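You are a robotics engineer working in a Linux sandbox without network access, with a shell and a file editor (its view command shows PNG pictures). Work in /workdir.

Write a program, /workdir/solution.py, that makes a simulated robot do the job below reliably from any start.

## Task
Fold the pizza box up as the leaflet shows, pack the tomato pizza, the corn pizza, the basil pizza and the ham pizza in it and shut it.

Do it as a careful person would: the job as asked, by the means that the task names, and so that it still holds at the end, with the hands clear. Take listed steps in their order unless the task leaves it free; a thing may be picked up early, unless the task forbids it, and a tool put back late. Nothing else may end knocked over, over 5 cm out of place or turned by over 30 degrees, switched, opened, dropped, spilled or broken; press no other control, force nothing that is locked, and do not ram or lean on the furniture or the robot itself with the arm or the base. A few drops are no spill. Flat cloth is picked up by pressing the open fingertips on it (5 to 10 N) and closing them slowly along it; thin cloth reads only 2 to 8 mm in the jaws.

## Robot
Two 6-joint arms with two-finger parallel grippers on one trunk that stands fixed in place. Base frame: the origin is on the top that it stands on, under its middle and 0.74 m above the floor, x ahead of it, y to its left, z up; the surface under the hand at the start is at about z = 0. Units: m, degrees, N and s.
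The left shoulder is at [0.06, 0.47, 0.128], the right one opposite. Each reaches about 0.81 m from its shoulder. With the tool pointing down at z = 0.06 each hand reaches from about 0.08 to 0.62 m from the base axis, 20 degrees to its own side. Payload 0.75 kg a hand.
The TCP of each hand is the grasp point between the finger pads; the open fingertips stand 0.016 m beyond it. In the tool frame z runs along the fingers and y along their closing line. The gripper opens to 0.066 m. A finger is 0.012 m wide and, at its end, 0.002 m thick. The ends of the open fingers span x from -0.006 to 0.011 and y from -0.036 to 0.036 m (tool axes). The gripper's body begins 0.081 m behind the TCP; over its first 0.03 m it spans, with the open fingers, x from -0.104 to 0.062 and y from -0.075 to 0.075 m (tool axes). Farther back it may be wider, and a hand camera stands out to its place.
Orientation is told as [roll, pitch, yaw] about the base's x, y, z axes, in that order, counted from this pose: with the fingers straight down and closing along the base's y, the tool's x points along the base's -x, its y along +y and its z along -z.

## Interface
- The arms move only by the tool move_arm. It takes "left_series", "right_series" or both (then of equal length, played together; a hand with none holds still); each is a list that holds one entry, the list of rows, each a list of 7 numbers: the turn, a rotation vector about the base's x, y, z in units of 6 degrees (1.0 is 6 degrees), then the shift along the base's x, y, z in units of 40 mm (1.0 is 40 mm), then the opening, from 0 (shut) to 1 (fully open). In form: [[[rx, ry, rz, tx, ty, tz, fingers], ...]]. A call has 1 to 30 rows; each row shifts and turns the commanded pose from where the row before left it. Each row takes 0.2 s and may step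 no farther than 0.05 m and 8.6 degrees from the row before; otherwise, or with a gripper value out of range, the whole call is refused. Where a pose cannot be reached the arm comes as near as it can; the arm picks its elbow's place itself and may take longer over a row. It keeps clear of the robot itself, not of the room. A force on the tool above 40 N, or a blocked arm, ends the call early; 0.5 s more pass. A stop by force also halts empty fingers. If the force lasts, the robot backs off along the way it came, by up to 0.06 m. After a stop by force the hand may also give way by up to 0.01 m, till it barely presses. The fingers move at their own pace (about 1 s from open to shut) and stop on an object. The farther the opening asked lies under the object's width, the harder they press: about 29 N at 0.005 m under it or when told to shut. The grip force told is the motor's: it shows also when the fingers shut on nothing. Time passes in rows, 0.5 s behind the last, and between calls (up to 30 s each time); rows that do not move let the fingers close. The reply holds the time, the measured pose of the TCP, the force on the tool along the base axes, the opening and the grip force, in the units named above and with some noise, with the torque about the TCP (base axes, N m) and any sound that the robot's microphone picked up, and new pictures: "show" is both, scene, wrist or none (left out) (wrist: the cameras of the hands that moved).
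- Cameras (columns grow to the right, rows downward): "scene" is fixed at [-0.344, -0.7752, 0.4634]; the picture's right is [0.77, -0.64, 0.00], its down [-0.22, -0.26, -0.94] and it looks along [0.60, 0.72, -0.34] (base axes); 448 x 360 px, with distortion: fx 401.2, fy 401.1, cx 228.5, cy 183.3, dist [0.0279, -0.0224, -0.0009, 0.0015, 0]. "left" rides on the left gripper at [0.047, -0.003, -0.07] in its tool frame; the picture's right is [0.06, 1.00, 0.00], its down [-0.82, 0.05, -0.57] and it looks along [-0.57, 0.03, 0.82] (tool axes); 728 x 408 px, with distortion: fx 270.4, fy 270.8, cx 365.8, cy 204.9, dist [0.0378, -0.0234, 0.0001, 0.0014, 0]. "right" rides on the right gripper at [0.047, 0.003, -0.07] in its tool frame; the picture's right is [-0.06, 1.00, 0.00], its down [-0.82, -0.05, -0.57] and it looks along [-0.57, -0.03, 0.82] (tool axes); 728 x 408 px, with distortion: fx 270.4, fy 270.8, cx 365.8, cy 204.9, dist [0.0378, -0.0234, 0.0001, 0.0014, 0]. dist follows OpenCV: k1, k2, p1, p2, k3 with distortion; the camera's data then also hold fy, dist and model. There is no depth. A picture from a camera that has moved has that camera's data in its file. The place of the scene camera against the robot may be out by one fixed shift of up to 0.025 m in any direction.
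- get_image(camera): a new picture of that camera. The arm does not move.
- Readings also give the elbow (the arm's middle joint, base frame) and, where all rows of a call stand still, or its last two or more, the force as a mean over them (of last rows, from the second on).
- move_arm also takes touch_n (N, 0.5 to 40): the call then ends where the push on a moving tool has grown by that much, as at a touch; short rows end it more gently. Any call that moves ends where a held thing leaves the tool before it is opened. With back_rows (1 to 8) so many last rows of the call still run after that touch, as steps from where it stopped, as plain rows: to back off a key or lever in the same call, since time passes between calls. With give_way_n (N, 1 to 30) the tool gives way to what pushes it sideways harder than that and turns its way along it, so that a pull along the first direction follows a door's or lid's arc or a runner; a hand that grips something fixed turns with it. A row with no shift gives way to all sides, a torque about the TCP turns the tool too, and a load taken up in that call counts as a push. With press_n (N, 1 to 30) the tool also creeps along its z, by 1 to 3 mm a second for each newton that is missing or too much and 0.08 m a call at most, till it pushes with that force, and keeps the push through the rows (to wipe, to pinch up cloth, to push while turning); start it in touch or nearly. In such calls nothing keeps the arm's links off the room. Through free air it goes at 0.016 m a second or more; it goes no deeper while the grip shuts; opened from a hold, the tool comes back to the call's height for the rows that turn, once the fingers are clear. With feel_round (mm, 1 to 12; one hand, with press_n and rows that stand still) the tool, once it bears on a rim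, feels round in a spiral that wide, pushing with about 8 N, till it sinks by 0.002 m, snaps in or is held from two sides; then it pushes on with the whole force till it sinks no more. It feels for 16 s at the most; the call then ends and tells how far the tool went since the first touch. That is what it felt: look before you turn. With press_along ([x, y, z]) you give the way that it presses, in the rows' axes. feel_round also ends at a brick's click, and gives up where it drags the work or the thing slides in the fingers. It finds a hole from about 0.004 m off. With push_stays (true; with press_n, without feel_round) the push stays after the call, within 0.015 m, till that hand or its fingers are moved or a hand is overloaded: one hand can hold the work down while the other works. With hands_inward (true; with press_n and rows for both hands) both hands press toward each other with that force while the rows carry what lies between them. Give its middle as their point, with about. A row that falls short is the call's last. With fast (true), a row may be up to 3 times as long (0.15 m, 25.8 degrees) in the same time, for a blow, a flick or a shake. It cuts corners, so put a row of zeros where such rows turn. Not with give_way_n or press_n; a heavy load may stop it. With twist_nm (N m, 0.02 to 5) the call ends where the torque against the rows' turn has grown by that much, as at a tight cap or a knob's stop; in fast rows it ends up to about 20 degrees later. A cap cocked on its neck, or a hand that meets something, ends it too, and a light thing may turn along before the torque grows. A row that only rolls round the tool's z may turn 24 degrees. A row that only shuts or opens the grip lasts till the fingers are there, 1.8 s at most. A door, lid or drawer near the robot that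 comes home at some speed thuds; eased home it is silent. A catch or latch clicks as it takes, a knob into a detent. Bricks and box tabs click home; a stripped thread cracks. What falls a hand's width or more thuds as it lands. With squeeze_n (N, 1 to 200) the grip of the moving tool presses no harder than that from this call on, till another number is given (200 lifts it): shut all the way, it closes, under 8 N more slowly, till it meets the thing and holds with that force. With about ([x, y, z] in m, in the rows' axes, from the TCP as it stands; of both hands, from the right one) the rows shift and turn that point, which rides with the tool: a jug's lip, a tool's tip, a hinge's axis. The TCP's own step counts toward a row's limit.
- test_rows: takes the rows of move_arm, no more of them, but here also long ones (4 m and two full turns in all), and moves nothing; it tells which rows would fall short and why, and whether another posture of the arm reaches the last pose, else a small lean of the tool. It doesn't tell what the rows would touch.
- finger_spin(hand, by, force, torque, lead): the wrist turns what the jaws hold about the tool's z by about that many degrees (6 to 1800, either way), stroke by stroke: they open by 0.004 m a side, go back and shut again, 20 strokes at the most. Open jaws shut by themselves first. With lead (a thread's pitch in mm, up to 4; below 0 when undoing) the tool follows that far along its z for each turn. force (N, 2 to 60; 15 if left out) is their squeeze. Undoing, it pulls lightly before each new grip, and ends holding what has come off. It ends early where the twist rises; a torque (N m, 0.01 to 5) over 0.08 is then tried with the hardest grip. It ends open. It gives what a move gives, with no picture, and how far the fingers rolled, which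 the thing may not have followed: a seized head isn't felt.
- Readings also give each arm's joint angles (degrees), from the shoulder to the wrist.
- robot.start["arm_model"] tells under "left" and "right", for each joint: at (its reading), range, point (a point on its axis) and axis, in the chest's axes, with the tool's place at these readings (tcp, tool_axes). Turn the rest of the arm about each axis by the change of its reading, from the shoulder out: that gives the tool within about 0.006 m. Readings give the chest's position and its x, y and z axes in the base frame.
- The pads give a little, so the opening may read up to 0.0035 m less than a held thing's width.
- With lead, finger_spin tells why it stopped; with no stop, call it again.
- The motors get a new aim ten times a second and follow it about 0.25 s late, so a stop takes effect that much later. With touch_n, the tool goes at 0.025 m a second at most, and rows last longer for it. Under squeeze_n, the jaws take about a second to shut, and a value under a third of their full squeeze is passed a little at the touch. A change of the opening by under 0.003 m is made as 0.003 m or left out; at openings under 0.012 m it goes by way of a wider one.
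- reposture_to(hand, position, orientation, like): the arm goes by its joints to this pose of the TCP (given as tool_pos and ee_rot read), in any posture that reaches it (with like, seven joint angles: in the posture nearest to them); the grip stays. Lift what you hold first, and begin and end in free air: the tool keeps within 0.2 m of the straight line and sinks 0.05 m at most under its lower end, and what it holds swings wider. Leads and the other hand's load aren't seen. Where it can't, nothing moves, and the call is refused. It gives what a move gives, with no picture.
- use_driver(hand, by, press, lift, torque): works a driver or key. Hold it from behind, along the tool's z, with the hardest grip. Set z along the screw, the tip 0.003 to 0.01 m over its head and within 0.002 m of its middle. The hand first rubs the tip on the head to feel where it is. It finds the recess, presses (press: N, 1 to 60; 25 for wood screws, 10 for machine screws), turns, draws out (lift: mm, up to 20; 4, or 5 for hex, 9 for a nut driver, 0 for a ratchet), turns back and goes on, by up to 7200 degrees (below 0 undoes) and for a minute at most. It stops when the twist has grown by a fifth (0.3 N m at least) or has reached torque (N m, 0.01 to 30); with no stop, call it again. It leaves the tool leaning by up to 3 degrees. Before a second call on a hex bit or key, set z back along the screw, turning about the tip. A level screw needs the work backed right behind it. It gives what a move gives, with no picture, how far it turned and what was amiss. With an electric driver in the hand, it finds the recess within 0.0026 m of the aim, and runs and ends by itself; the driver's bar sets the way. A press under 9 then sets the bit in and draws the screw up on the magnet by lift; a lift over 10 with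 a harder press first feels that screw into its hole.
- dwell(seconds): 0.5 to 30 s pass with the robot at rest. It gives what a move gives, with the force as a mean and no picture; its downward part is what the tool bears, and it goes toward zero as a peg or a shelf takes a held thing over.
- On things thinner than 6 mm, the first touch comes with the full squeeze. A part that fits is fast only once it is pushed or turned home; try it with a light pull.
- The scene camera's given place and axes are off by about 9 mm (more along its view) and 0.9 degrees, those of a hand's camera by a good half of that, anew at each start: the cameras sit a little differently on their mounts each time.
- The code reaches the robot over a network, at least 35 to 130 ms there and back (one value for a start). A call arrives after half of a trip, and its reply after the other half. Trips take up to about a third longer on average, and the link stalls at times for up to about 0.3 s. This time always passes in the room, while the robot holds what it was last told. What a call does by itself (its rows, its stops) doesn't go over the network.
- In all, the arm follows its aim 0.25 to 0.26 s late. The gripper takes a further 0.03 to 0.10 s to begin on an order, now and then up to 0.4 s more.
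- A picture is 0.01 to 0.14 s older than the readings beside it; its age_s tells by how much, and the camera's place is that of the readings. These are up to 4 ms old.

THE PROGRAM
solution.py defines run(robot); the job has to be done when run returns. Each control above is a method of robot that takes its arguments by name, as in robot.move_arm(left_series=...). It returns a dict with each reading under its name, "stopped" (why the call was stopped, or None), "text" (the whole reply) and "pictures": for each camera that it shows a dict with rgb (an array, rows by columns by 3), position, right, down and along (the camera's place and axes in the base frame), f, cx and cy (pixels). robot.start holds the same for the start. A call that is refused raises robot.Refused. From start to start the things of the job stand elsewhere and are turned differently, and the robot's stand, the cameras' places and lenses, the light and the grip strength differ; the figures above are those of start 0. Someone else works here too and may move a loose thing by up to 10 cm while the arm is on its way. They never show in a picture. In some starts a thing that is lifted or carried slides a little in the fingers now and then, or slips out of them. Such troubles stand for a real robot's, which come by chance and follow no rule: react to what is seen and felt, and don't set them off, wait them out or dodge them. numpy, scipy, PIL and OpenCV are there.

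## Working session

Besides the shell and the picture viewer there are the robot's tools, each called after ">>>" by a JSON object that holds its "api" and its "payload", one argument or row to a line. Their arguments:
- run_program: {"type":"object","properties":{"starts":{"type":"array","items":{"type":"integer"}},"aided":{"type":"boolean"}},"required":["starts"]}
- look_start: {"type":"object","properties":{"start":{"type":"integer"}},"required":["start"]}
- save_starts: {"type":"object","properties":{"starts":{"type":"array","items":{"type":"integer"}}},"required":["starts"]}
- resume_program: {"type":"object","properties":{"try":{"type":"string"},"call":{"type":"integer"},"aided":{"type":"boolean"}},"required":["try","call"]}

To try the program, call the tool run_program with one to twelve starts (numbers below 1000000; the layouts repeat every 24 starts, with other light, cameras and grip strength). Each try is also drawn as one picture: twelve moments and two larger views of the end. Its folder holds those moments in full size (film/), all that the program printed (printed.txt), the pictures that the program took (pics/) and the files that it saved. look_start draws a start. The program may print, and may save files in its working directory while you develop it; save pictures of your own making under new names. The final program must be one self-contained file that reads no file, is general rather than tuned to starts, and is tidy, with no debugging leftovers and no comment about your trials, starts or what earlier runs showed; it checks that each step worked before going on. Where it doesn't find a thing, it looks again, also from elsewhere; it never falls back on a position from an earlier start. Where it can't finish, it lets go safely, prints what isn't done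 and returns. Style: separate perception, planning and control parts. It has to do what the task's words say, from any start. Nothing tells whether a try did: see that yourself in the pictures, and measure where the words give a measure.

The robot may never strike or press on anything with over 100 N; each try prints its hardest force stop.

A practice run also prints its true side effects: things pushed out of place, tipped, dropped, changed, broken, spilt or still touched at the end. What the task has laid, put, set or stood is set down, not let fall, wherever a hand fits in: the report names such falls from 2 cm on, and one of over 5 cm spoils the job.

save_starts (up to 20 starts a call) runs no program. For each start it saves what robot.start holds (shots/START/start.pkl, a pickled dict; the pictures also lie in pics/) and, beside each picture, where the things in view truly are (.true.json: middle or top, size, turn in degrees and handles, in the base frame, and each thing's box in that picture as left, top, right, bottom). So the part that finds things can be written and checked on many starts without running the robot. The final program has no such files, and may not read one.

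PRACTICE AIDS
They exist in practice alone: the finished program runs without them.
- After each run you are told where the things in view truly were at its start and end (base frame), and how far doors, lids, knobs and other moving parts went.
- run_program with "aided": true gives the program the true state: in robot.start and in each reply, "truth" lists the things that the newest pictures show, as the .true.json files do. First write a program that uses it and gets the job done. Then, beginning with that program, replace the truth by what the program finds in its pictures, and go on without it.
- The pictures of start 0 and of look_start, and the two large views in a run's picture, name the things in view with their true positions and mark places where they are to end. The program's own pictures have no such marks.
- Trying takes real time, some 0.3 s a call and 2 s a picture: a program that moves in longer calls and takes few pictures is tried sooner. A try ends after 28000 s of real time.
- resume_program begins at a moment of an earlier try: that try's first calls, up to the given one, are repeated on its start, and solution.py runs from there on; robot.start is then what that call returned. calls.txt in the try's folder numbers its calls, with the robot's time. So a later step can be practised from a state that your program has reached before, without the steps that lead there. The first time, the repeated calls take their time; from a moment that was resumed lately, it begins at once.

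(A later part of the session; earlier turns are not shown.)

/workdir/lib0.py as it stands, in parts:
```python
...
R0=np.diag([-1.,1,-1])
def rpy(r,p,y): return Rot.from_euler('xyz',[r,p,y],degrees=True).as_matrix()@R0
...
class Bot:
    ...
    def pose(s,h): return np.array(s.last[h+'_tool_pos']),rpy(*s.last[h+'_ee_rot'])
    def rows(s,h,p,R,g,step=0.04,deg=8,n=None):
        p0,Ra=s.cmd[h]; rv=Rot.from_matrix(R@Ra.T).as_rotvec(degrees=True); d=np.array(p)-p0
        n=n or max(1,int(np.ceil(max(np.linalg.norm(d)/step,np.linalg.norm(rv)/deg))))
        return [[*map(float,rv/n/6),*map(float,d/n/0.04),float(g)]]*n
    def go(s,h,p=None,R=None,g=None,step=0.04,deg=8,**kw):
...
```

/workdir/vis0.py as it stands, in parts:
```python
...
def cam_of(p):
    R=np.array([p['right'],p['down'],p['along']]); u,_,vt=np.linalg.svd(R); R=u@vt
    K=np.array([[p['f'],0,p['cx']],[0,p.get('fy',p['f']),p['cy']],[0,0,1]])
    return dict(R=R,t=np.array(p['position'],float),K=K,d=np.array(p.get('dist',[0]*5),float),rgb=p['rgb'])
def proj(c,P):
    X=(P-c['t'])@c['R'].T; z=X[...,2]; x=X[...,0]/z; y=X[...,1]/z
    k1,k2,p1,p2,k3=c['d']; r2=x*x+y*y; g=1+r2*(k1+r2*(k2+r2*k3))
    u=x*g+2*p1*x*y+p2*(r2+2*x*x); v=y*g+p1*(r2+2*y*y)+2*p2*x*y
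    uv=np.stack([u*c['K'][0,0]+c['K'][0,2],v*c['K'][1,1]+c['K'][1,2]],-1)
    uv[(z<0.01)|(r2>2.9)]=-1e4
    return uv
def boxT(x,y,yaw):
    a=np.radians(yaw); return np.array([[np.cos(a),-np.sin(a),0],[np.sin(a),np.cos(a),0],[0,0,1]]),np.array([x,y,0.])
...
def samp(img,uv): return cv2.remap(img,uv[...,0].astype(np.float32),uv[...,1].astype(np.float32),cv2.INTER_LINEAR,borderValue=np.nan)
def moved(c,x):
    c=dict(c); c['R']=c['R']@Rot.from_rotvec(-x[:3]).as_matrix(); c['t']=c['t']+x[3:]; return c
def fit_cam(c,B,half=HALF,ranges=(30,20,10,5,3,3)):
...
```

View /workdir/tmp/a.png

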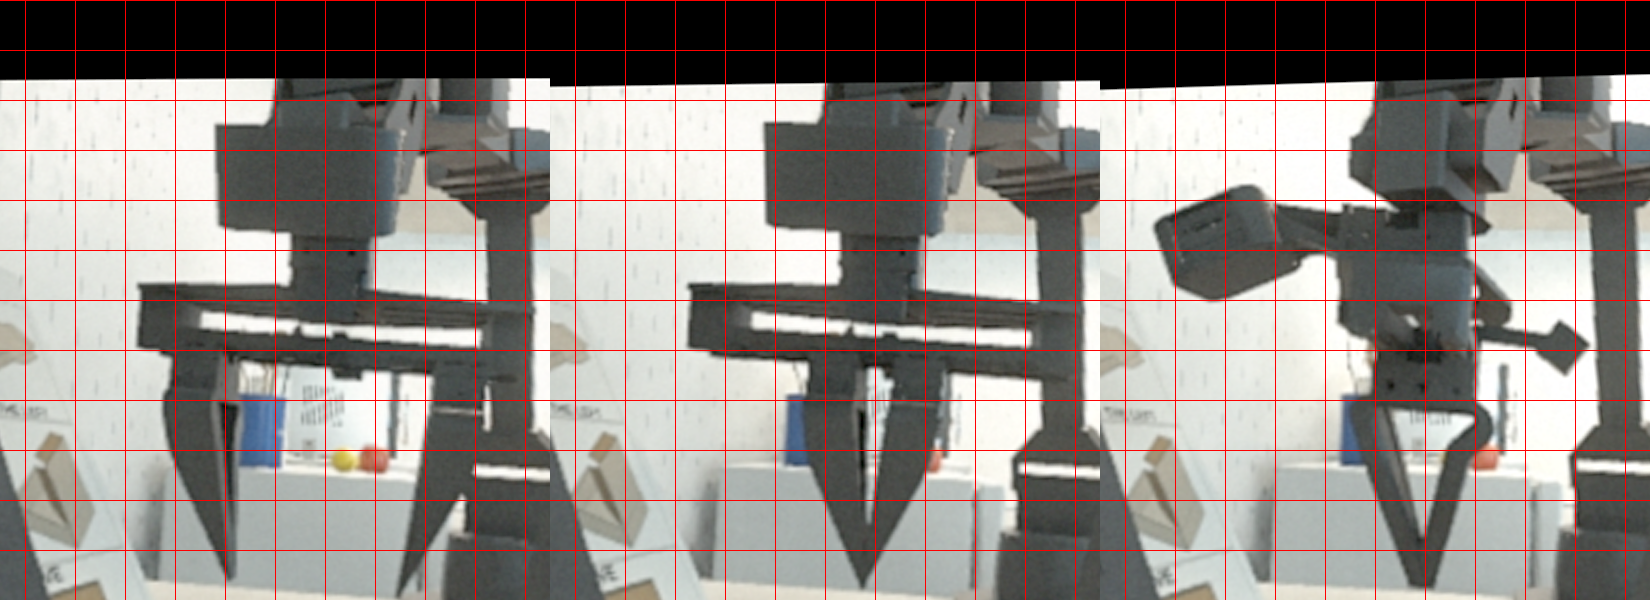

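```bash
cd /workdir; cat > tmp/fing.py <<'E'
import pickle,cv2,numpy as np,sys
sys.path.insert(0,'.')
from vis0 import *; from lib0 import *
from scipy.optimize import least_squares
np.set_printoptions(suppress=True,linewidth=200,precision=2)
data=[]
for s in (4,14,9,3):
    o=pickle.load(open(f'runs/006_start{s}/out.pkl','rb'))
    for h,idx in (('left',(0,1,2)),('right',(3,4,5))):
        L=[]
        for i in idx[:2]:
            c=cam_of(o[i]['pictures'][h]); st=o[i]['state']; R=rpy(*st[h+'_ee_rot'])
            c['t']=R.T@(c['t']-st[h+'_tool_pos']); c['R']=c['R']@R
            L.append((c,st[h+'_gripper_width']))
        data.append((s,h,L))
def pts(M,w,m): return (M+[0,w/2,0])*[1,m,1]
M=np.array([[.018,.019,-.022],[.004,.001,.016],[-.004,0,.016],[-.016,.002,-.022]])
X=np.zeros((len(data),6))
def measure(c,M,w,m,rg):
    P=pts(M,w,m); out=[]; lum=cv2.GaussianBlur(c['rgb'].astype(np.float32)[...,0],(0,0),0.6)
    for k,(a,b,n) in enumerate(((0.3,.95,14),(.25,.75,6),(.05,.7,14))):
        t=np.linspace(a,b,n)[:,None]; Q=P[k]*(1-t)+P[k+1]*t; uv=proj(c,Q); d=proj(c,Q+(P[k+1]-P[k])*.01)-uv; d/=np.linalg.norm(d,axis=1,keepdims=True)
        nn=np.c_[d[:,1],-d[:,0]]*(-m)
        s=np.arange(-rg,rg+.1,.25); pr=samp(lum,uv[:,None]+nn[:,None]*s[None,:,None]); g=np.nan_to_num(pr[:,4:]-pr[:,:-4]); i=g.argmax(1)
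        ww=np.clip(g,0,None)**2*(abs(np.arange(g.shape[1])[None]-i[:,None])<=6); dd=(ww*s[2:-2]).sum(1)/(ww.sum(1)+1e-9)
        for j in range(n):
            if g[j].max()>8: out.append((k,*(uv[j]+nn[j]*dd[j])))
    return np.array(out)
def resid(c,M,w,m,E):
    und=cv2.undistortPoints(E[:,None,1:],c['K'],c['d'])[:,0]; P=(pts(M,w,m)-c['t'])@c['R'].T
    k=E[:,0].astype(int); l=np.cross(P[k],P[k+1]); l/=np.linalg.norm(l[:,:2],axis=1,keepdims=True)
    return (l[:,:2]*und).sum(1)*270+l[:,2]*270
for rg,freeM in ((30,0),(20,0),(12,1),(6,1),(3,1),(3,1)):
    Es=[[[measure(moved(c,X[i]),M,w,m,rg) for m in (1,-1)] for c,w in L] for i,(s,h,L) in enumerate(data)]
    M0=M.copy()
    def f(v,full=False):
        Mm=M0+v[:12].reshape(4,3)*freeM; Xx=v[12:].reshape(-1,6); r=[]
        for i,(s,h,L) in enumerate(data):
            for j,(c,w) in enumerate(L):
                for q,m in enumerate((1,-1)): r.append(resid(moved(c,Xx[i]),Mm,w,m,Es[i][j][q]))
        if full: return np.concatenate(r)
        return np.concatenate(r+[(Xx/[.02,.02,.02,.005,.005,.005]).ravel()*.3,[(Mm[0,2]+.022)*1e4,(Mm[3,2]+.022)*1e4,(Mm[1:3,2].mean()-.016)*1e4,Mm[1:3,0].mean()*1e4],v[:12]*10])
    sol=least_squares(f,np.r_[np.zeros(12),X.ravel()],loss='soft_l1',f_scale=0.5,x_scale=1e-3,max_nfev=25)
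    M=M0+sol.x[:12].reshape(4,3)*freeM; X=sol.x[12:].reshape(-1,6); print(rg,np.median(abs(f(sol.x,True))),np.std(f(sol.x,True)))
print(M*1000)
for i,(s,h,L) in enumerate(data): print(s,h,np.degrees(X[i,:3]),X[i,3:]*1000,(L[0][0]['t']+X[i,3:])*1000)
c,w=data[0][2][0]; c=moved(c,X[0]); im=cv2.resize(c['rgb'],None,fx=2,fy=2)
for m in (1,-1): cv2.polylines(im,[np.int32((proj(c,pts(M,w,m))*2+.5)*16)],False,(255,0,0),1,cv2.LINE_AA,4)
cv2.imwrite('tmp/a.png',im[200:700,200:1250,::-1])
E
python3 tmp/fing.py
```

```text
30 1.0582236682717436 6.55731762623314
20 0.8943022645693084 3.8656176295580575
12 0.2502777553515756 1.980630768853646
6 0.22636106353643015 1.2141270948653262
3 0.19816140042503605 0.39884680852040155
3 0.1997048210781145 0.38798484394632676
[[ 12.53  16.77 -22.  ]
 [  4.93   0.1   16.4 ]
 [ -4.93  -0.25  15.6 ]
 [-19.04   3.67 -22.  ]]
4 left [ 0.64 -0.15  0.57] [-4.74 -0.83 -0.37] [ 41.74  -2.52 -71.41]
4 right [-0.58  0.47  0.1 ] [-9.81  2.13 13.45] [ 38.38   5.08 -56.74]
14 left [0.21 0.65 0.49] [-2.48  6.04 -2.34] [ 44.88   1.77 -73.59]
14 right [0.04 0.21 0.11] [-9.91 -1.48  4.81] [ 36.97   2.07 -65.94]
9 left [0.33 0.02 0.01] [ 0.88 -2.04 -6.29] [ 47.07  -3.82 -77.68]
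9 right [ 0.26 -0.17  0.54] [ 4.03 -4.24 -0.84] [ 52.22  -0.74 -71.18]
3 left [-1.28  0.41 -0.73] [-1.34 -1.38  5.39] [ 45.71  -5.53 -65.6 ]
3 right [ 0.02 -0.2   0.61] [-2.66 -0.92 -7.12] [ 44.34   2.71 -77.62]
```

```bash
cd /workdir; cat >> lib0.py <<'E'

class Kin:
    J=[0,1,3,4,5,6]
    def __init__(s,start,h):
        m=start['arm_model'][h]; ch=np.array([0,0,0.128])
        s.q0=np.radians(m['at'])[s.J]; s.lim=np.radians(m['range'])[s.J]
        s.pt=np.array(m['point'])[s.J]+ch; s.ax=np.array(m['axis'])[s.J]; s.ax/=np.linalg.norm(s.ax,axis=1,keepdims=True)
        s.p0=np.array(m['tcp'])+ch; u,_,vt=np.linalg.svd(np.array(m['tool_axes']).T); s.R0=u@vt
    def chain(s,q):
        R=np.eye(3); t=np.zeros(3); ax=[];pt=[]
        for i in range(6):
            ax.append(R@s.ax[i]); pt.append(R@s.pt[i]+t)
            Q=cv2.Rodrigues(s.ax[i]*(q[i]-s.q0[i]))[0]; t=t+R@(s.pt[i]-Q@s.pt[i]); R=R@Q
        return R@s.p0+t,R@s.R0,np.array(ax),np.array(pt)
    def fk(s,q): return s.chain(q)[:2]
    def ik(s,p,R,q):
        q=np.array(q,float)
        for it in range(60):
            a,A,ax,pt=s.chain(q); e=np.r_[p-a,cv2.Rodrigues(R@A.T)[0].ravel()*.2]
            if np.abs(e).max()<1e-5: return q,True
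            Jm=np.r_[np.cross(ax,a-pt).T,ax.T*.2]
            dq=np.linalg.solve(Jm.T@Jm+1e-5*np.eye(6),Jm.T@e); dq*=min(1,.4/np.abs(dq).max())
            q=np.clip(q+dq,s.lim[:,0]+.03,s.lim[:,1]-.03)
        return q,False
E
cat > solution.py <<'E'
import sys; sys.path.insert(0,'/workdir')
from lib0 import *
def run(robot):
    b=Bot(robot); rng=np.random.default_rng(1)
    out=[]
    box=[t for t in robot.start['truth'] if t['name']=='pizza box'][0]; c=np.array(box['centre'])
    def snap(h,tag):
        r=robot.get_image(camera=h); r['state']={k:v for k,v in b.last.items() if k!='pictures'}; r['tag']=tag; out.append(r); return r
    for h,m in (('left',1),('right',-1)):
        K=Kin(robot.start,h)
        b.go(h,[0.27,0.33*m,0.16],rpy(0,20,-40*m))
        for g in (0.5,1):
            b.go(h,g=g); b.go(h,g=g); snap(h,'own')
        n=0
        while n<22:
            yaw=-80*m+rng.uniform(-100,100); R=Rot.from_euler('z',yaw,degrees=True).as_matrix()@rpy(rng.uniform(-25,25),rng.uniform(-25,30),0)
            look=c+[rng.uniform(-.04,.04),rng.uniform(-.08,.08),0]; d=R@np.array([-.4,0,.9]); 
            p=look-d*rng.uniform(.1,.2)
            q0=np.radians(b.last[h+'_joint angles'])[K.J]; ok=p[2]>0.08 and 0.13<p[0]<0.28
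            if not ok: continue
            pa,Ra=b.cmd[h]; rv=Rot.from_matrix(R@Ra.T).as_rotvec(); q=q0
            for t in np.linspace(0,1,8):
                q,o=K.ik(pa+(p-pa)*t,Rot.from_rotvec(rv*t).as_matrix()@Ra,q); ok=ok and o and q[2]>0.4 and abs(q[4])>0.4
            if not ok: continue
            b.go(h,p,R); snap(h,'cal'); out[-1]['cmd']=b.cmd[h]; n+=1
        b.go(h,[0.27,0.4*m,0.2],rpy(0,0,-40*m))
    pickle.dump((robot.start,out),open('out.pkl','wb'))
E
```

```text
(no output)
```

>>> {"api": "run_program", "payload": {
  "starts": [4,21],
  "aided": true
}}

```text
start 4: the program ran to its end; ended at 132 s after 104 calls; force stops 0; side effects: none; picture: runs/007_start4/film.png
truly, at the start (base frame, m): pizza box middle [0.194, 0.102, 0.002], turned -3.0 degrees; tomato pizza middle [0.113, -0.199, 0.021], turned -80.0 degrees; pizza box inside top [0.194, 0.103, 0.003], turned -3.0 degrees; corn pizza middle [0.125, -0.292, 0.021], turned 3.0 degrees; basil pizza middle [0.228, -0.28, 0.021], turned 99.0 degrees; ham pizza middle [0.216, -0.186, 0.021], turned -176.0 degrees; pizza box right lid wing middle [0.306, 0.329, 0.002], turned to 0.0 degrees (shut 90.0, open 0.0); pizza box lid flap middle [0.209, 0.437, 0.002], turned to 0.0 degrees (shut 90.0, open 0.0); pizza box lid middle [0.204, 0.33, 0.002], turned to 0.0 degrees (shut 90.0, open 0.0); pizza box right back ear middle [0.31, 0.213, 0.002], turned to 0.0 degrees (shut 90.0, open 0.0); wooden serving board middle [0.171, -0.239, 0.006], turned -83.0 degrees; pizza box back wall middle [0.199, 0.218, 0.002], turned to -0.0 degrees (shut 90.0, open 0.0); pizza box left lid wing middle [0.103, 0.338, 0.002], turned to 0.0 degrees (shut 90.0, open 0.0); pizza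 box right side middle [0.305, 0.097, 0.002], turned to 0.0 degrees (shut 90.0, open 0.0); pizza box left back ear middle [0.088, 0.223, 0.002], turned to 0.0 degrees (shut 90.0, open 0.0); pizza box inner wall middle [0.186, -0.071, 0.002], turned to 0.0 degrees (shut 90.0, open 0.0)
truly, at the end (base frame, m): pizza box middle [0.194, 0.102, 0.002], turned -3.0 degrees; tomato pizza middle [0.113, -0.199, 0.021], turned -80.0 degrees; pizza box inside top [0.194, 0.103, 0.003], turned -3.0 degrees; corn pizza middle [0.125, -0.292, 0.021], turned 3.0 degrees; basil pizza middle [0.228, -0.28, 0.021], turned 99.0 degrees; ham pizza middle [0.216, -0.186, 0.021], turned -176.0 degrees; pizza box lid flap middle [0.209, 0.437, 0.002], turned to 0.0 degrees (shut 90.0, open 0.0); pizza box right lid wing middle [0.306, 0.329, 0.002], turned to 0.0 degrees (shut 90.0, open 0.0); pizza box lid middle [0.204, 0.33, 0.002], turned to 0.0 degrees (shut 90.0, open 0.0); pizza box left lid wing middle [0.103, 0.338, 0.002], turned to 0.0 degrees (shut 90.0, open 0.0); wooden serving board middle [0.171, -0.239, 0.006], turned -83.0 degrees; pizza box right back ear middle [0.31, 0.213, 0.002], turned to 0.0 degrees (shut 90.0, open 0.0); pizza box back wall middle [0.199, 0.218, 0.002], turned to -0.0 degrees (shut 90.0, open 0.0); pizza box left back ear middle [0.088, 0.223, 0.002], turned to 0.0 degrees (shut 90.0, open 0.0); pizza box right side middle [0.305, 0.097, 0.002], turned to 0.0 degrees (shut 90.0, open 0.0); pizza box inner wall middle [0.186, -0.071, 0.002], turned to 0.0 degrees (shut 90.0, open 0.0)
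truly, parts that move: pizza box right lid wing turns from 90 (shut) to 0 (open) degrees: 0 at the start, 0 to 0 on the way, 0 at the end; pizza box lid flap turns from 90 (shut) to 0 (open) degrees: 0 at the start, 0 to 0 on the way, 0 at the end; pizza box lid turns from 90 (shut) to 0 (open) degrees: 0 at the start, 0 to 0 on the way, 0 at the end; pizza box right back ear turns from 90 (shut) to 0 (open) degrees: 0 at the start, 0 to 0 on the way, 0 at the end; pizza box back wall turns from 90 (shut) to 0 (open) degrees: -0 at the start, -0 to -0 on the way, -0 at the end; pizza box left lid wing turns from 90 (shut) to 0 (open) degrees: 0 at the start, 0 to 0 on the way, 0 at the end; pizza box right side turns from 90 (shut) to 0 (open) degrees: 0 at the start, 0 to 0 on the way, 0 at the end; pizza box left back ear turns from 90 (shut) to 0 (open) degrees: 0 at the start, 0 to 0 on the way, 0 at the end

start 21: the program ran to its end; ended at 138 s after 104 calls; force stops 0; side effects: none; picture: runs/007_start21/film.png
truly, at the start (base frame, m): pizza box middle [0.191, -0.072, 0.002], turned -171.0 degrees; tomato pizza middle [0.15, 0.199, 0.021], turned 81.0 degrees; pizza box inside top [0.192, -0.074, 0.003], turned -171.0 degrees; corn pizza middle [0.169, 0.291, 0.021], turned 164.0 degrees; basil pizza middle [0.067, 0.313, 0.021], turned -100.0 degrees; ham pizza middle [0.048, 0.221, 0.021], turned -15.0 degrees; pizza box lid flap middle [0.243, -0.403, 0.002], turned to 0.0 degrees (shut 90.0, open 0.0); pizza box left lid wing middle [0.327, -0.285, 0.002], turned to 0.0 degrees (shut 90.0, open 0.0); pizza box lid middle [0.226, -0.298, 0.002], turned to 0.0 degrees (shut 90.0, open 0.0); pizza box left back ear middle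 [0.319, -0.17, 0.002], turned to 0.0 degrees (shut 90.0, open 0.0); pizza box right lid wing middle [0.126, -0.317, 0.002], turned to 0.0 degrees (shut 90.0, open 0.0); pizza box back wall middle [0.209, -0.188, 0.002], turned to -0.0 degrees (shut 90.0, open 0.0); pizza box right back ear middle [0.099, -0.204, 0.002], turned to 0.0 degrees (shut 90.0, open 0.0)
truly, at the end (base frame, m): pizza box middle [0.191, -0.072, 0.002], turned -171.0 degrees; tomato pizza middle [0.15, 0.199, 0.021], turned 81.0 degrees; pizza box inside top [0.192, -0.074, 0.003], turned -171.0 degrees; corn pizza middle [0.169, 0.291, 0.021], turned 164.0 degrees; basil pizza middle [0.067, 0.313, 0.021], turned -100.0 degrees; ham pizza middle [0.048, 0.221, 0.021], turned -15.0 degrees; pizza box lid flap middle [0.243, -0.403, 0.002], turned to 0.0 degrees (shut 90.0, open 0.0); pizza box lid middle [0.226, -0.298, 0.002], turned to 0.0 degrees (shut 90.0, open 0.0); pizza box left lid wing middle [0.327, -0.285, 0.002], turned to 0.0 degrees (shut 90.0, open 0.0); pizza box right lid wing middle [0.126, -0.317, 0.002], turned to 0.0 degrees (shut 90.0, open 0.0); wooden serving board middle [0.109, 0.256, 0.006], turned 78.0 degrees; pizza box back wall middle [0.209, -0.188, 0.002], turned to -0.0 degrees (shut 90.0, open 0.0); pizza box left back ear middle [0.319, -0.17, 0.002], turned to 0.0 degrees (shut 90.0, open 0.0); pizza box right back ear middle [0.099, -0.204, 0.002], turned to 0.0 degrees (shut 90.0, open 0.0); pizza box inner wall middle [0.165, 0.099, 0.002], turned to 0.0 degrees (shut 90.0, open 0.0); pizza box left front ear middle [0.284, 0.061, 0.002], turned to -0.0 degrees (shut 90.0, open 0.0)
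truly, parts that move: pizza box lid flap turns from 90 (shut) to 0 (open) degrees: 0 at the start, 0 to 0 on the way, 0 at the end; pizza box left lid wing turns from 90 (shut) to 0 (open) degrees: 0 at the start, 0 to 0 on the way, 0 at the end; pizza box lid turns from 90 (shut) to 0 (open) degrees: 0 at the start, 0 to 0 on the way, 0 at the end; pizza box left back ear turns from 90 (shut) to 0 (open) degrees: 0 at the start, 0 to 0 on the way, 0 at the end; pizza box right lid wing turns from 90 (shut) to 0 (open) degrees: 0 at the start, 0 to 0 on the way, 0 at the end; pizza box back wall turns from 90 (shut) to 0 (open) degrees: -0 at the start, -0 to -0 on the way, -0 at the end; pizza box right back ear turns from 90 (shut) to 0 (open) degrees: 0 at the start, 0 to 0 on the way, 0 at the end; pizza box inner wall turns from 90 (shut) to 0 (open) degrees: 0 at the start, 0 to 0 on the way, 0 at the end
```

```bash
cd /workdir; cat >> vis0.py <<'E'

FINGER=np.array([[12.53,16.77,-22],[4.93,.1,16.4],[-4.93,-.25,15.6],[-19.04,3.67,-22]])/1000
def finger_edges(c,w,m,rg):
    P=(FINGER+[0,w/2,0])*[1,m,1]; out=[]; lum=cv2.GaussianBlur(c['rgb'].astype(np.float32)[...,0],(0,0),0.6)
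    for k,(a,b,n) in enumerate(((0.3,.95,14),(.25,.75,6),(.05,.7,14))):
        t=np.linspace(a,b,n)[:,None]; Q=P[k]*(1-t)+P[k+1]*t; uv=proj(c,Q); d=proj(c,Q+(P[k+1]-P[k])*.01)-uv; d/=np.linalg.norm(d,axis=1,keepdims=True)
        nn=np.c_[d[:,1],-d[:,0]]*(-m)
        s=np.arange(-rg,rg+.1,.25); pr=samp(lum,uv[:,None]+nn[:,None]*s[None,:,None]); g=np.nan_to_num(pr[:,4:]-pr[:,:-4])*(pr[:,:-4]<75); i=g.argmax(1)
        g=np.nan_to_num(pr[:,4:]-pr[:,:-4])
        ww=np.clip(g,0,None)**2*(abs(np.arange(g.shape[1])[None]-i[:,None])<=6); dd=(ww*s[2:-2]).sum(1)/(ww.sum(1)+1e-9)
        for j in range(n):
            if g[j].max()>8: out.append((k,*(uv[j]+nn[j]*dd[j])))
    return np.array(out)
def finger_resid(c,w,m,E):
    und=cv2.undistortPoints(E[:,None,1:],c['K'],c['d'])[:,0]; P=((FINGER+[0,w/2,0])*[1,m,1]-c['t'])@c['R'].T
    k=E[:,0].astype(int); l=np.cross(P[k],P[k+1]); l/=np.linalg.norm(l[:,:2],axis=1,keepdims=True)
    return ((l[:,:2]*und).sum(1)+l[:,2])*270
def fit_mount(L):
    from scipy.optimize import least_squares
    x=np.zeros(6)
    for rg in (35,25,15,8,4,3):
        Es=[(c,w,m,finger_edges(moved(c,x),w,m,rg)) for c,w in L for m in (1,-1)]
        f=lambda x:np.concatenate([finger_resid(moved(c,x),w,m,E) for c,w,m,E in Es]+[x/[.01,.01,.01,.006,.006,.006]*.5])
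        x=least_squares(f,x,loss='soft_l1',f_scale=.5,x_scale=1e-3).x
    c=moved(L[0][0],x); return c['R'],c['t'],np.median(abs(f(x)))
E
cat > tmp/kin.py <<'E'
import pickle,cv2,numpy as np,sys
sys.path.insert(0,'.')
from vis0 import *; from lib0 import *
from scipy.optimize import least_squares
np.set_printoptions(suppress=True,linewidth=200,precision=1)
D={}
for s,B in ((4,boxT(.194,.102,-3)),(21,boxT(.191,-.072,-171))):
    start,o=pickle.load(open(f'runs/007_start{s}/out.pkl','rb'))
    for h in ('left','right'):
        K=Kin(start,h); L=[]; rows=[]
        for r in o:
            if h not in r['pictures']: continue
            c=cam_of(r['pictures'][h]); st=r['state']; R=rpy(*st[h+'_ee_rot']); p=np.array(st[h+'_tool_pos'])
            if r['tag']=='own':
                c['t']=R.T@(c['t']-p); c['R']=c['R']@R; L.append((c,st[h+'_gripper_width']))
                if len(L)==2:
                    L[1][0]['t']=L[0][0]['t'];L[1][0]['R']=L[0][0]['R']
                    Rm,tm,e=fit_mount(L); print(s,h,'mount',tm*1000,e)
                continue
            q=np.radians(st[h+'_joint angles'])[K.J]; a,A=K.fk(q)
            c['R']=Rm@R.T; c['t']=p+R@tm
            c,x,res,Q,H=fit_cam(c,B)
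            if np.median(abs(res))>.3 or len(res)<80: continue
            Rt=c['R'].T@Rm; pt=c['t']-Rt@tm
            Jm=np.c_[-np.cross(np.eye(3),pt-c['t']).T*-1,np.eye(3)]; sd=np.sqrt(np.diag(Jm@np.linalg.inv(H)@Jm.T))*.4
            rows.append(dict(q=q,p=p,R=R,pt=pt,Rt=Rt,sd=sd,H=H,ct=c['t'],cR=c['R'],Rm=Rm,tm=tm))
            if s==4 and h=='right':print(np.degrees(q).round(0),'fk-read',(a-p)*1000,'true-read',(pt-p)*1000,np.degrees(Rot.from_matrix(R.T@Rt).as_rotvec()),'sd',sd*1000,'cmd',(p-r['cmd'][0])*1000)
        D[s,h]=(K,rows)
pickle.dump(D,open('tmp/kin.pkl','wb'))
E
python3 tmp/kin.py
```

```text
4 left mount [ 41.6  -4.  -71.3] 0.12228551041155153
4 right mount [ 38.5   5.2 -56.6] 0.17289524467734296
[ 86.  32.  75. -14.  54.  36.] fk-read [ 0.3 -0.3 -0.1] true-read [-2.1 -0.1 -1. ] [ 1.3 -1.5  0.3] sd [0.2 0.4 0.2] cmd [-3.1 -7.4 -9.1]
[ 59.  23.  86.  14.  67. -75.] fk-read [-0.1 -0.1 -0.2] true-read [ 2.3 -4.9 -2.9] [0.1 1.9 0.6] sd [0.1 0.  0.1] cmd [ -3.5  -5.7 -13.6]
[  81.   48.   32.  -18.   87. -102.] fk-read [0.4 0.  0. ] true-read [5.2 0.4 3.3] [-0.5  2.1  1.6] sd [0.1 0.1 0.1] cmd [ 0.3 -3.8 -8.3]
[ 78.   9. 110.   4.  35.  19.] fk-read [-0.2  0.2 -0. ] true-read [-3.8 -2.3 -2.1] [ 0.9 -0.6  0.1] sd [0.2 0.1 0.1] cmd [ 0.1 -2.1 -9.8]
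[77. 21. 82.  8. 56. 80.] fk-read [-0.4 -0.2 -0.6] true-read [-3.6  2.5 -0.4] [ 0.4 -2.   0.8] sd [0.3 0.2 0.2] cmd [-4.2 -4.3 -7.4]
[ 88.  34.  70. -18.  73.  82.] fk-read [0.1 0.4 0.4] true-read [1.3 2.7 0.2] [ 0.5 -2.1  1.3] sd [9.4 6.7 3.1] cmd [-1.6 -5.1 -4.9]
[ 72.  12. 108.  11.  45.  -1.] fk-read [-0.2  0.2  0.1] true-read [-2.4 -4.1 -2.6] [ 1.4 -0.2  0.1] sd [0.2 0.1 0.1] cmd [-2.9 -2.9 -9.3]
[78. 46. 45. -2. 93. 54.] fk-read [ 0.4 -0.  -0.2] true-read [-1.2  0.8  1.2] [ 1.2 -1.5  2.1] sd [0.4 0.7 0.4] cmd [ 0.1 -5.  -5.8]
[ 62.  30.  80.  22.  49. -91.] fk-read [-0.5  0.2 -0. ] true-read [ 0.3 -4.7 -4.2] [-0.1  1.4  0.2] sd [0.2 0.4 0.2] cmd [-4.4 -2.6 -7.1]
[ 59.  30.  72.  23.  70. -55.] fk-read [ 0.4 -0.2 -0.2] true-read [ 0.3 -5.5 -4.6] [1.  1.6 1.2] sd [0.2 0.2 0.2] cmd [ -6.   -2.5 -17.8]
[ 58.  16.  87.  20.  78. -62.] fk-read [-0.2  0.1  0.4] true-read [ 1.2 -6.7 -3.9] [0.7 2.  1.2] sd [0.2 0.1 0.1] cmd [-2.5  1.3 -7.9]
[ 58.  44.  52.  19.  99. -51.] fk-read [ 0.4 -0.1 -0.4] true-read [ 1.5 -4.4 -3.7] [1.2 1.9 2.1] sd [0.1 0.1 0.1] cmd [-2.3 -3.7 -5.9]
[78. 42. 43.  6. 99. 43.] fk-read [-0.4  0.  -0.6] true-read [-2.3 -1.2 -1.2] [ 1.8 -1.8  2.2] sd [0.2 0.2 0.1] cmd [-1.6 -2.8 -5.5]
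[ 77.  34.  61.  -9.  78. -25.] fk-read [ 0.1 -0.2 -0.1] true-read [ 0.9 -3.7 -0.1] [2.1 0.8 1.1] sd [0.3 0.2 0.1] cmd [ -5.3  -0.7 -16.2]
[ 84.  29.  69. -26.  84. -45.] fk-read [0.4 0.1 0.2] true-read [ 2.1 -0.4  4.2] [1.7 1.8 1.1] sd [0.3 0.3 0.2] cmd [ -1.1   0.4 -13.8]
[78. 27. 80. -0. 58. 54.] fk-read [0.2 0.4 0.5] true-read [-3.4 -2.9 -1.8] [ 0.9 -1.8  0.5] sd [0.3 0.3 0.2] cmd [ -4.3  -3.2 -15.5]
[82. 48. 42. -5. 90. 67.] fk-read [0.3 0.1 0. ] true-read [-1.3  0.7  0.2] [ 0.9 -2.1  1.9] sd [0.5 0.9 0.5] cmd [-0.5 -5.4 -7.6]
[ 83.  50.  27.  -3. 107.  70.] fk-read [-0.3  0.2  0.6] true-read [-4.5 -0.6 -0.7] [ 0.7 -2.5  2.3] sd [0.4 0.4 0.1] cmd [ 1.4 -3.3 -6.2]
[82. 37. 62. -4. 82. 63.] fk-read [-0.1  0.1 -0.4] true-read [-1.8  0.3 -0.5] [ 1.  -2.   1.5] sd [0.4 1.3 0.9] cmd [ -3.1  -4.3 -14.5]
[68. 34. 65.  7. 80. -8.] fk-read [ 0.1 -0.1 -0.6] true-read [-0.2 -4.1 -2.4] [2.  0.1 1.2] sd [0.2 0.1 0.1] cmd [ -2.2  -4.9 -10.1]
[ 85.  41.  45. -15. 102. -27.] fk-read [-0.2  0.2  0.4] true-read [ 1.2 -1.7  1.8] [2.4 1.1 2.2] sd [0.2 0.1 0.1] cmd [-2.7 -3.6 -7.8]
[ 70.  31.  66.  -0.  82. -46.] fk-read [ 0.5 -0.   0.1] true-read [ 1.8 -3.6 -1.1] [1.4 1.4 1.3] sd [0.2 0.1 0.1] cmd [  1.6  -2.8 -15. ]
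21 left mount [ 42.7  -3.7 -72.7] 0.23499731048811257
21 right mount [ 48.    1.7 -77.5] 0.2092259281425521
```

```bash
cd /workdir; cat > tmp/kin2.py <<'E'
import pickle,cv2,numpy as np,sys
sys.path.insert(0,'.')
from vis0 import *; from lib0 import *
from scipy.optimize import least_squares
np.set_printoptions(suppress=True,linewidth=200,precision=1)
D=pickle.load(open('tmp/kin.pkl','rb'))
def grav(K,q):
    p,R,ax,pt=K.chain(q); z=np.array([0,0,-9.81])
    ms=[(1,.8,(pt[1]+pt[2])/2),(2,.32,(pt[2]+pt[3])/2),(3,.41,(pt[3]+pt[4])/2),(4,.11,pt[5]),(5,.65,p-R[:,2]*.11-R[:,0]*.01)]
    return np.array([sum(m*np.cross(c-pt[j],z)@ax[j] for k,m,c in ms if k>=j) for j in range(6)])
for (s,h),(K,rows) in D.items():
  rows=[r for r in rows if r['sd'].max()<.0008]
  for i,r in enumerate(rows):
      r['q'],_=K.ik(r['p'],r['R'],r['q']); r['g']=grav(K,r['q']); r['dir']=np.sign(r['q']-rows[i-1]['q'])
  for name,use in (('off',[1,0,0,0,0]),('off+tool',[1,1,0,0,0]),('off+tool+flex',[1,1,1,0,0]),('+play',[1,1,1,1,0]),('+dir',[1,1,1,1,1])):
    def f(v,full=False):
        V=v[3:].reshape(5,6)*np.array(use)[:,None]; out=[]
        Rb=Rot.from_rotvec([0,0,v[2]]).as_matrix(); c0=np.array([.19,0,0])
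        for r in rows:
            p,R=K.fk(r['q']+V[0]+V[2]*r['g']*[1,.2,.4,4,2,4]+V[3]*np.tanh(r['g']/.03)+V[4]*r['dir'])
            p=p+R@V[1,3:]*.1; R=R@Rot.from_rotvec(V[1,:3]*.3).as_matrix()
            p=Rb@(p-c0)+c0+[v[0]*.1,v[1]*.1,0]; R=Rb@R
            out.append(np.r_[(p-r['pt'])*1000,np.degrees(Rot.from_matrix(R@r['Rt'].T).as_rotvec())*3])
        out=np.array(out)
        return out if full else np.r_[out.ravel(),v*15]
    sol=least_squares(f,np.zeros(33)); e=f(sol.x,True)
    print(s,h,len(rows),f'{name:14}','rms mm',e[:,:3].std(0),'deg',e[:,3:].std(0)/3,np.degrees(sol.x[3:].reshape(5,6)[[i for i in range(5) if use[i]]]).ravel() if name in('off','+dir') else '')
E
python3 tmp/kin2.py
```

```text
4 left 22 off            rms mm [3.1 1.4 1.1] deg [0.2 0.4 0.2] [-1.  -0.7  0.5  4.4 -1.2  0.7]
4 left 22 off+tool       rms mm [0.7 0.7 0.4] deg [0.2 0.2 0.1] 
4 left 22 off+tool+flex  rms mm [0.7 0.7 0.4] deg [0.1 0.2 0.1] 
4 left 22 +play          rms mm [0.7 0.7 0.4] deg [0.1 0.2 0.1] 
4 left 22 +dir           rms mm [0.6 0.7 0.4] deg [0.1 0.2 0.1] [-0.9 -0.2  0.1  4.2 -1.3  0.7  0.5 -1.2 -0.2  2.3  0.1 -1.  -0.   0.   0.1 -0.4 -0.2 -0.3 -0.  -0.2  0.1  0.1  0.  -0.2  0.   0.   0.   0.1 -0.   0.1]
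4 right 19 off            rms mm [2.5 1.6 1. ] deg [0.2 0.3 0.2] [ 0.7  0.   0.2 -2.3 -0.3  2. ]
4 right 19 off+tool       rms mm [0.7 0.9 0.6] deg [0.1 0.2 0.2] 
4 right 19 off+tool+flex  rms mm [0.7 0.9 0.5] deg [0.1 0.2 0.2] 
4 right 19 +play          rms mm [0.7 0.9 0.5] deg [0.1 0.2 0.2] 
4 right 19 +dir           rms mm [0.7 0.9 0.5] deg [0.1 0.2 0.1] [ 0.7  0.1  0.2 -2.3 -0.1  1.8 -0.3 -0.5  0.5  2.2  0.1 -0.9  0.   0.  -0.4 -0.1 -0.3  0.2  0.   0.1  0.2 -0.   0.  -0.   0.  -0.   0.1  0.   0.   0.1]
21 left 21 off            rms mm [3.  1.6 1.1] deg [0.2 0.5 0.1] [-1.2 -0.4  0.5  1.5  1.4  0. ]
21 left 21 off+tool       rms mm [0.7 0.7 0.2] deg [0.1 0.2 0.1] 
21 left 21 off+tool+flex  rms mm [0.7 0.7 0.3] deg [0.1 0.2 0.1] 
21 left 21 +play          rms mm [0.7 0.7 0.3] deg [0.1 0.2 0.1] 
21 left 21 +dir           rms mm [0.7 0.7 0.3] deg [0.1 0.2 0.1] [-1.1  0.2  0.1  1.4  1.7  0.  -0.1 -1.7 -0.   2.5 -0.3 -1.5 -0.  -0.1 -0.1 -0.2 -0.3 -0.4  0.   0.2  0.1  0.   0.   0.  -0.   0.   0.  -0.  -0.   0.1]
21 right 19 off            rms mm [2.6 1.4 0.8] deg [0.2 0.3 0.1] [ 0.2 -0.2  0.5 -0.  -1.5 -1.6]
21 right 19 off+tool       rms mm [1.  0.7 0.5] deg [0.2 0.2 0.1] 
21 right 19 off+tool+flex  rms mm [1.  0.7 0.5] deg [0.1 0.2 0.1] 
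21 right 19 +play          rms mm [1.  0.7 0.5] deg [0.1 0.2 0.1] 
21 right 19 +dir           rms mm [1.  0.6 0.5] deg [0.1 0.2 0.1] [ 0.4  0.3 -0.3  0.  -1.6 -1.2  0.5 -1.1 -0.4  2.3  0.1 -1.6  0.  -0.2  0.6 -0.1 -0.6 -0.3 -0.   0.3 -0.3 -0.1  0.1 -0.2 -0.   0.   0.1  0.   0.1 -0. ]
```

```bash
cd /workdir; cat > tmp/fr.py <<'E'
import pickle,cv2,numpy as np,sys
sys.path.insert(0,'.')
from lib0 import *
from scipy.optimize import least_squares
exec(open('tmp/kin2.py').read().split("def grav")[1].split("for (s,h)")[0].join(["def grav",""]))
np.set_printoptions(suppress=True,linewidth=200,precision=2)
for s in (4,21):
    start,o=pickle.load(open(f'runs/007_start{s}/out.pkl','rb'))
    for h in ('left','right'):
        K=Kin(start,h); rows=[]; prev=None
        for r in o:
            if h not in r['pictures'] or r['tag']!='cal': continue
            st=r['state']; q=np.radians(st[h+'_joint angles'])[K.J]; q,_=K.ik(np.array(st[h+'_tool_pos']),rpy(*st[h+'_ee_rot']),q)
            p,R=r['cmd']; qc,_=K.ik(p,R,q)
            if prev is not None:
                rv=Rot.from_matrix(R@prev[1].T).as_rotvec(); qb,_=K.ik(p+(prev[0]-p)*.2,Rot.from_rotvec(-rv*.2).as_matrix()@R,qc)
                a,A,ax,pt=K.chain(q); Jm=np.r_[np.cross(ax,a-pt).T,ax.T]
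                tau=Jm.T@np.r_[st[h+'_wrist_force'],st[h+'_moment']]
                rows.append((q,qc,np.tanh(np.degrees(qc-qb)/.5),grav(K,q),Jm,tau))
            prev=p,R
        def f(v):
            return np.concatenate([np.degrees(q-qc-np.linalg.solve(Jm,v[:6])+v[6:12]*d-v[12:18]*g) for q,qc,d,g,Jm,tau in rows]+[v[12:18]*5])
        sol=least_squares(f,np.zeros(18)); e=sol.fun[:-6].reshape(-1,6)
        print(s,h,'off',sol.x[:3]*1000,np.degrees(sol.x[3:6]),'dead',np.degrees(sol.x[6:12]),'sag/Nm',np.degrees(sol.x[12:]),'rms',e.std(0))
        T=np.array([r[5] for r in rows]); Dd=np.array([r[2] for r in rows]); print('   tau/dir',(T*Dd).sum(0)/(Dd*Dd).sum(0),'mean',T.mean(0),'sd',T.std(0))
        if s==4 and h=='right':
            for r in rows[:12]: print(np.degrees(r[0]-r[1]-np.linalg.solve(r[4],sol.x[:6])),r[2],r[5])
E
python3 tmp/fr.py
```

```text
4 left off [ 1.94 -3.83  9.31] [-1.24 -0.31 -0.03] dead [0.23 0.68 0.7  0.49 0.26 0.33] sag/Nm [ 0.    0.17  0.37  2.94  0.02 11.21] rms [0.47 0.33 0.33 0.67 0.47 0.72]
   tau/dir [-0.01  0.04 -0.77  0.01  0.42 -0.03] mean [-0.08  0.1  -0.1  -0.04 -0.1   0.  ] sd [0.28 0.21 0.78 0.11 0.49 0.04]
4 right off [1.16 0.09 5.77] [ 1.08  0.   -0.49] dead [ 0.15  0.74  0.43  0.44 -0.13  0.15] sag/Nm [ 0.    0.19  0.19 -1.07  2.62  3.59] rms [0.28 0.51 0.91 0.61 0.73 0.45]
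   tau/dir [-0.17  0.26 -0.91 -0.04  0.56 -0.03] mean [0.07 0.31 0.26 0.01 0.17 0.  ] sd [0.29 0.47 0.89 0.1  0.69 0.03]
[0.08 1.87 0.69 0.04 0.79 0.01] [-1.    0.51 -1.    0.98  1.   -1.  ] [-0.04  0.85  0.75 -0.16  0.15 -0.01]
[-0.4   2.15 -2.09  1.42  2.83 -1.31] [ 1.  1. -1. -1.  1. -1.] [-0.2   0.96  1.26  0.1   1.04 -0.  ]
[ 0.1   1.76  0.28 -0.08 -0.12 -0.96] [ 0.43 -1.    1.    1.   -1.    1.  ] [ 0.    0.08 -0.74 -0.01 -0.47 -0.03]
[ 0.91  0.85  0.59 -1.55  0.76  0.45] [-0.61  1.   -1.    0.99  1.    1.  ] [-0.06 -0.84  0.27 -0.05  0.52 -0.04]
[ 0.46  0.7   0.89 -0.46  0.35  0.51] [ 1.    1.   -1.   -1.    1.   -0.59] [-0.15  0.81  1.31  0.16  0.73  0.02]
[ 0.46  1.57  0.58 -0.18 -0.29  0.29] [-1.   -1.    1.    1.   -0.96 -1.  ] [ 0.11  0.19 -0.37  0.08 -0.27  0.04]
[ 0.21  0.23  1.89 -0.59 -0.42 -0.37] [ 0.52  1.   -1.   -0.4   1.    1.  ] [ 0.25  0.44  1.01  0.12  0.84 -0.02]
[ 0.25  1.19 -0.03  0.07  1.25 -0.11] [-1.    0.97 -0.3   1.   -0.31 -1.  ] [-0.    0.05  0.25 -0.04  0.15  0.02]
[ 0.51  2.07  0.74 -0.05  0.54 -0.54] [-0.94 -0.11 -1.    0.97  1.    1.  ] [ 0.59  0.94  0.72 -0.02  0.15 -0.06]
[ 0.28  1.82  0.1   0.5   0.22 -0.04] [-0.07 -1.    1.   -0.92  1.   -0.98] [-0.43  0.2  -0.72 -0.   -0.67  0.04]
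[ 0.11  0.6   1.43  0.01 -0.23 -0.11] [ 0.01  1.   -1.    0.39  1.    1.  ] [ 0.23  0.9   1.26 -0.15  0.75  0.02]
[ 0.42  0.24  1.75 -0.54 -0.47 -0.2 ] [ 1.  1. -1. -1.  1.  1.] [ 0.24  0.05  0.95  0.06  1.02 -0.  ]
21 left off [ 0.47 -6.41 -8.51] [ 0.32 -0.06 -0.12] dead [0.07 0.86 1.41 0.54 0.77 0.02] sag/Nm [ 0.   -0.12  0.55 -1.49 -0.78  9.79] rms [0.41 0.58 0.7  1.03 0.65 0.65]
   tau/dir [ 0.07  0.18 -0.98 -0.    0.71 -0.02] mean [ 0.07  0.22 -0.12  0.02 -0.08 -0.01] sd [0.27 0.41 1.01 0.09 0.8  0.03]
21 right off [ 2.5  -2.95  8.19] [ 1.14 -0.43 -0.16] dead [0.33 0.79 0.65 0.42 0.39 0.01] sag/Nm [ 0.    0.27  0.08  0.21 -0.77  9.85] rms [0.42 0.44 0.45 0.92 0.58 0.74]
   tau/dir [-0.11  0.03 -0.64  0.    0.39 -0.03] mean [ 0.15  0.02 -0.11  0.03 -0.05  0.01] sd [0.22 0.21 0.68 0.07 0.44 0.03]
```

```bash
cd /workdir; cat > solution.py <<'E'
import sys; sys.path.insert(0,'/workdir')
from lib0 import *
np.set_printoptions(suppress=True,linewidth=200,precision=1)
def run(robot):
    b=Bot(robot); h='right'
    b.go(h,[0.2,0.04,0.07],rpy(0,-10,75),g=0); b.go(h)
    p0=b.pose(h)[0]; R0=b.pose(h)[1]
    def mv(rows,**k):
        b.last=robot.move_arm(right_series=[[[0,0,0,*(np.array(d)/40.),0] for d in rows]],**k); return (b.pose(h)[0]-p0)*1000
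    f=open('log.txt','w')
    def P(*a): print(*a,file=f)
    for ax in (2,1,0):
        e=np.eye(3)[ax]; c=0; L=[]
        for d in [3]*5+[-3]*10+[3]*5:
            c+=d; q=mv([e*d]); L.append(f'{c}:{q[ax]:.1f}({b.last[h+"_wrist_force"][ax]})')
        P(ax,' '.join(L),q)
    for ax in (2,1):
      for sg in (1,-1):
        e=np.eye(3)[ax]*sg
        mv([e*30]); q=mv([-e*30]); 
        q1=mv([[0,0,0]]*10)
        a=[10,-10,8,-8,6,-6,4.5,-4.5,3,-3,1.5,-1.5,0]; d=np.diff([0]+a)
        q2=mv([np.array([.5,.5,1])*x for x in d]); P('dither',ax,sg,q,q1,q2,b.last[h+'_wrist_force'])
    t=b.last['time']
    q=mv([[0,0,-10]]*8,touch_n=3); P('touch',q,b.last[h+'_tool_pos'],b.last[h+'_wrist_force'],b.last['stopped'],b.last['time']-t); P(b.last['text'])
    for d in (0,-3,-3,-3,-3,-3,3,3,3,3,3,3,3,3,3):
        q=mv([[0,0,d]]); P(d,q,b.last[h+'_ee_rot'],b.last[h+'_wrist_force'])
    q=mv([[0,0,-1]]*10,press_n=6,push_stays=True); P('press',q,b.last[h+'_wrist_force'],b.last['stopped']);P({k:v for k,v in b.last.items() if k not in robot.start})
    b.last=robot.dwell(seconds=2); P(b.last[h+'_tool_pos'],b.last[h+'_wrist_force'])
    for d in (0,3,3,3):
        q=mv([[0,0,d]]); P(d,q,b.last[h+'_wrist_force'])
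E
```

```text
(no output)
```

>>> {"api": "run_program", "payload": {
  "starts": [19],
  "aided": true
}}

```text
start 19: the program ran to its end; ended at 99 s after 100 calls; force stops 0; side effects: none; picture: runs/008_start19/film.png
truly, at the start (base frame, m): pizza box middle [0.186, -0.108, 0.002], turned -177.0 degrees; tomato pizza middle [0.101, 0.175, 0.021], turned 89.0 degrees; pizza box inside top [0.186, -0.11, 0.003], turned -177.0 degrees; corn pizza middle [0.108, 0.269, 0.021], turned 172.0 degrees; basil pizza middle [0.004, 0.276, 0.021], turned -92.0 degrees; ham pizza middle [-0.003, 0.183, 0.021], turned -7.0 degrees; pizza box left front ear middle [0.291, 0.015, 0.002], turned to -0.0 degrees (shut 90.0, open 0.0); pizza box left side middle [0.297, -0.102, 0.002], turned to 0.0 degrees (shut 90.0, open 0.0); pizza box front wall middle [0.179, 0.008, 0.002], turned to -0.0 degrees (shut 90.0, open 0.0); pizza box wall top middle [0.178, 0.036, 0.002], turned to -0.0 degrees (shut 90.0, open 0.0); pizza box inner wall middle [0.176, 0.064, 0.002], turned to 0.0 degrees (shut 90.0, open 0.0); pizza box right front ear middle [0.068, 0.003, 0.002], turned to -0.0 degrees (shut 90.0, open 0.0); pizza box left back ear middle [0.304, -0.218, 0.002], turned to 0.0 degrees (shut 90.0, open 0.0); pizza box right side middle [0.074, -0.115, 0.002], turned to 0.0 degrees (shut 90.0, open 0.0); pizza box back wall middle [0.192, -0.225, 0.002], turned to -0.0 degrees (shut 90.0, open 0.0); pizza box right back ear middle [0.081, -0.231, 0.002], turned to 0.0 degrees (shut 90.0, open 0.0)
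truly, at the end (base frame, m): pizza box middle [0.185, -0.112, 0.002], turned -177.0 degrees; tomato pizza middle [0.101, 0.175, 0.021], turned 89.0 degrees; pizza box inside top [0.186, -0.113, 0.003], turned -177.0 degrees; corn pizza middle [0.108, 0.269, 0.021], turned 172.0 degrees; basil pizza middle [0.004, 0.276, 0.021], turned -92.0 degrees; ham pizza middle [-0.003, 0.183, 0.021], turned -7.0 degrees; pizza box wall top middle [0.177, 0.033, 0.002], turned to 0.0 degrees (shut 90.0, open 0.0); pizza box inner wall middle [0.175, 0.061, 0.002], turned to 0.0 degrees (shut 90.0, open 0.0); pizza box front wall middle [0.179, 0.005, 0.002], turned to -0.0 degrees (shut 90.0, open 0.0); pizza box left front ear middle [0.29, 0.012, 0.002], turned to -0.0 degrees (shut 90.0, open 0.0); pizza box right front ear middle [0.067, -0.001, 0.002], turned to -0.0 degrees (shut 90.0, open 0.0); pizza box left side middle [0.297, -0.105, 0.002], turned to 0.0 degrees (shut 90.0, open 0.0); pizza box right side middle [0.074, -0.118, 0.002], turned to 0.0 degrees (shut 90.0, open 0.0); wooden serving board middle [0.052, 0.226, 0.006], turned 86.0 degrees; pizza box back wall middle [0.192, -0.228, 0.002], turned to 0.0 degrees (shut 90.0, open 0.0); pizza box left back ear middle [0.304, -0.221, 0.002], turned to 0.0 degrees (shut 90.0, open 0.0)
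truly, parts that move: pizza box left front ear turns from 90 (shut) to 0 (open) degrees: -0 at the start, -0 to -0 on the way, -0 at the end; pizza box left side turns from 90 (shut) to 0 (open) degrees: 0 at the start, 0 to 0 on the way, 0 at the end; pizza box front wall turns from 90 (shut) to 0 (open) degrees: -0 at the start, -0.1 to -0 on the way, -0 at the end; pizza box wall top turns from 90 (shut) to 0 (open) degrees: -0 at the start, -0 to 0.3 on the way, 0 at the end; pizza box inner wall turns from 90 (shut) to 0 (open) degrees: 0 at the start, 0 to 0 on the way, 0 at the end; pizza box right front ear turns from 90 (shut) to 0 (open) degrees: -0 at the start, -0 to -0 on the way, -0 at the end; pizza box left back ear turns from 90 (shut) to 0 (open) degrees: 0 at the start, 0 to 0 on the way, 0 at the end; pizza box right side turns from 90 (shut) to 0 (open) degrees: 0 at the start, 0 to 0 on the way, 0 at the end
```

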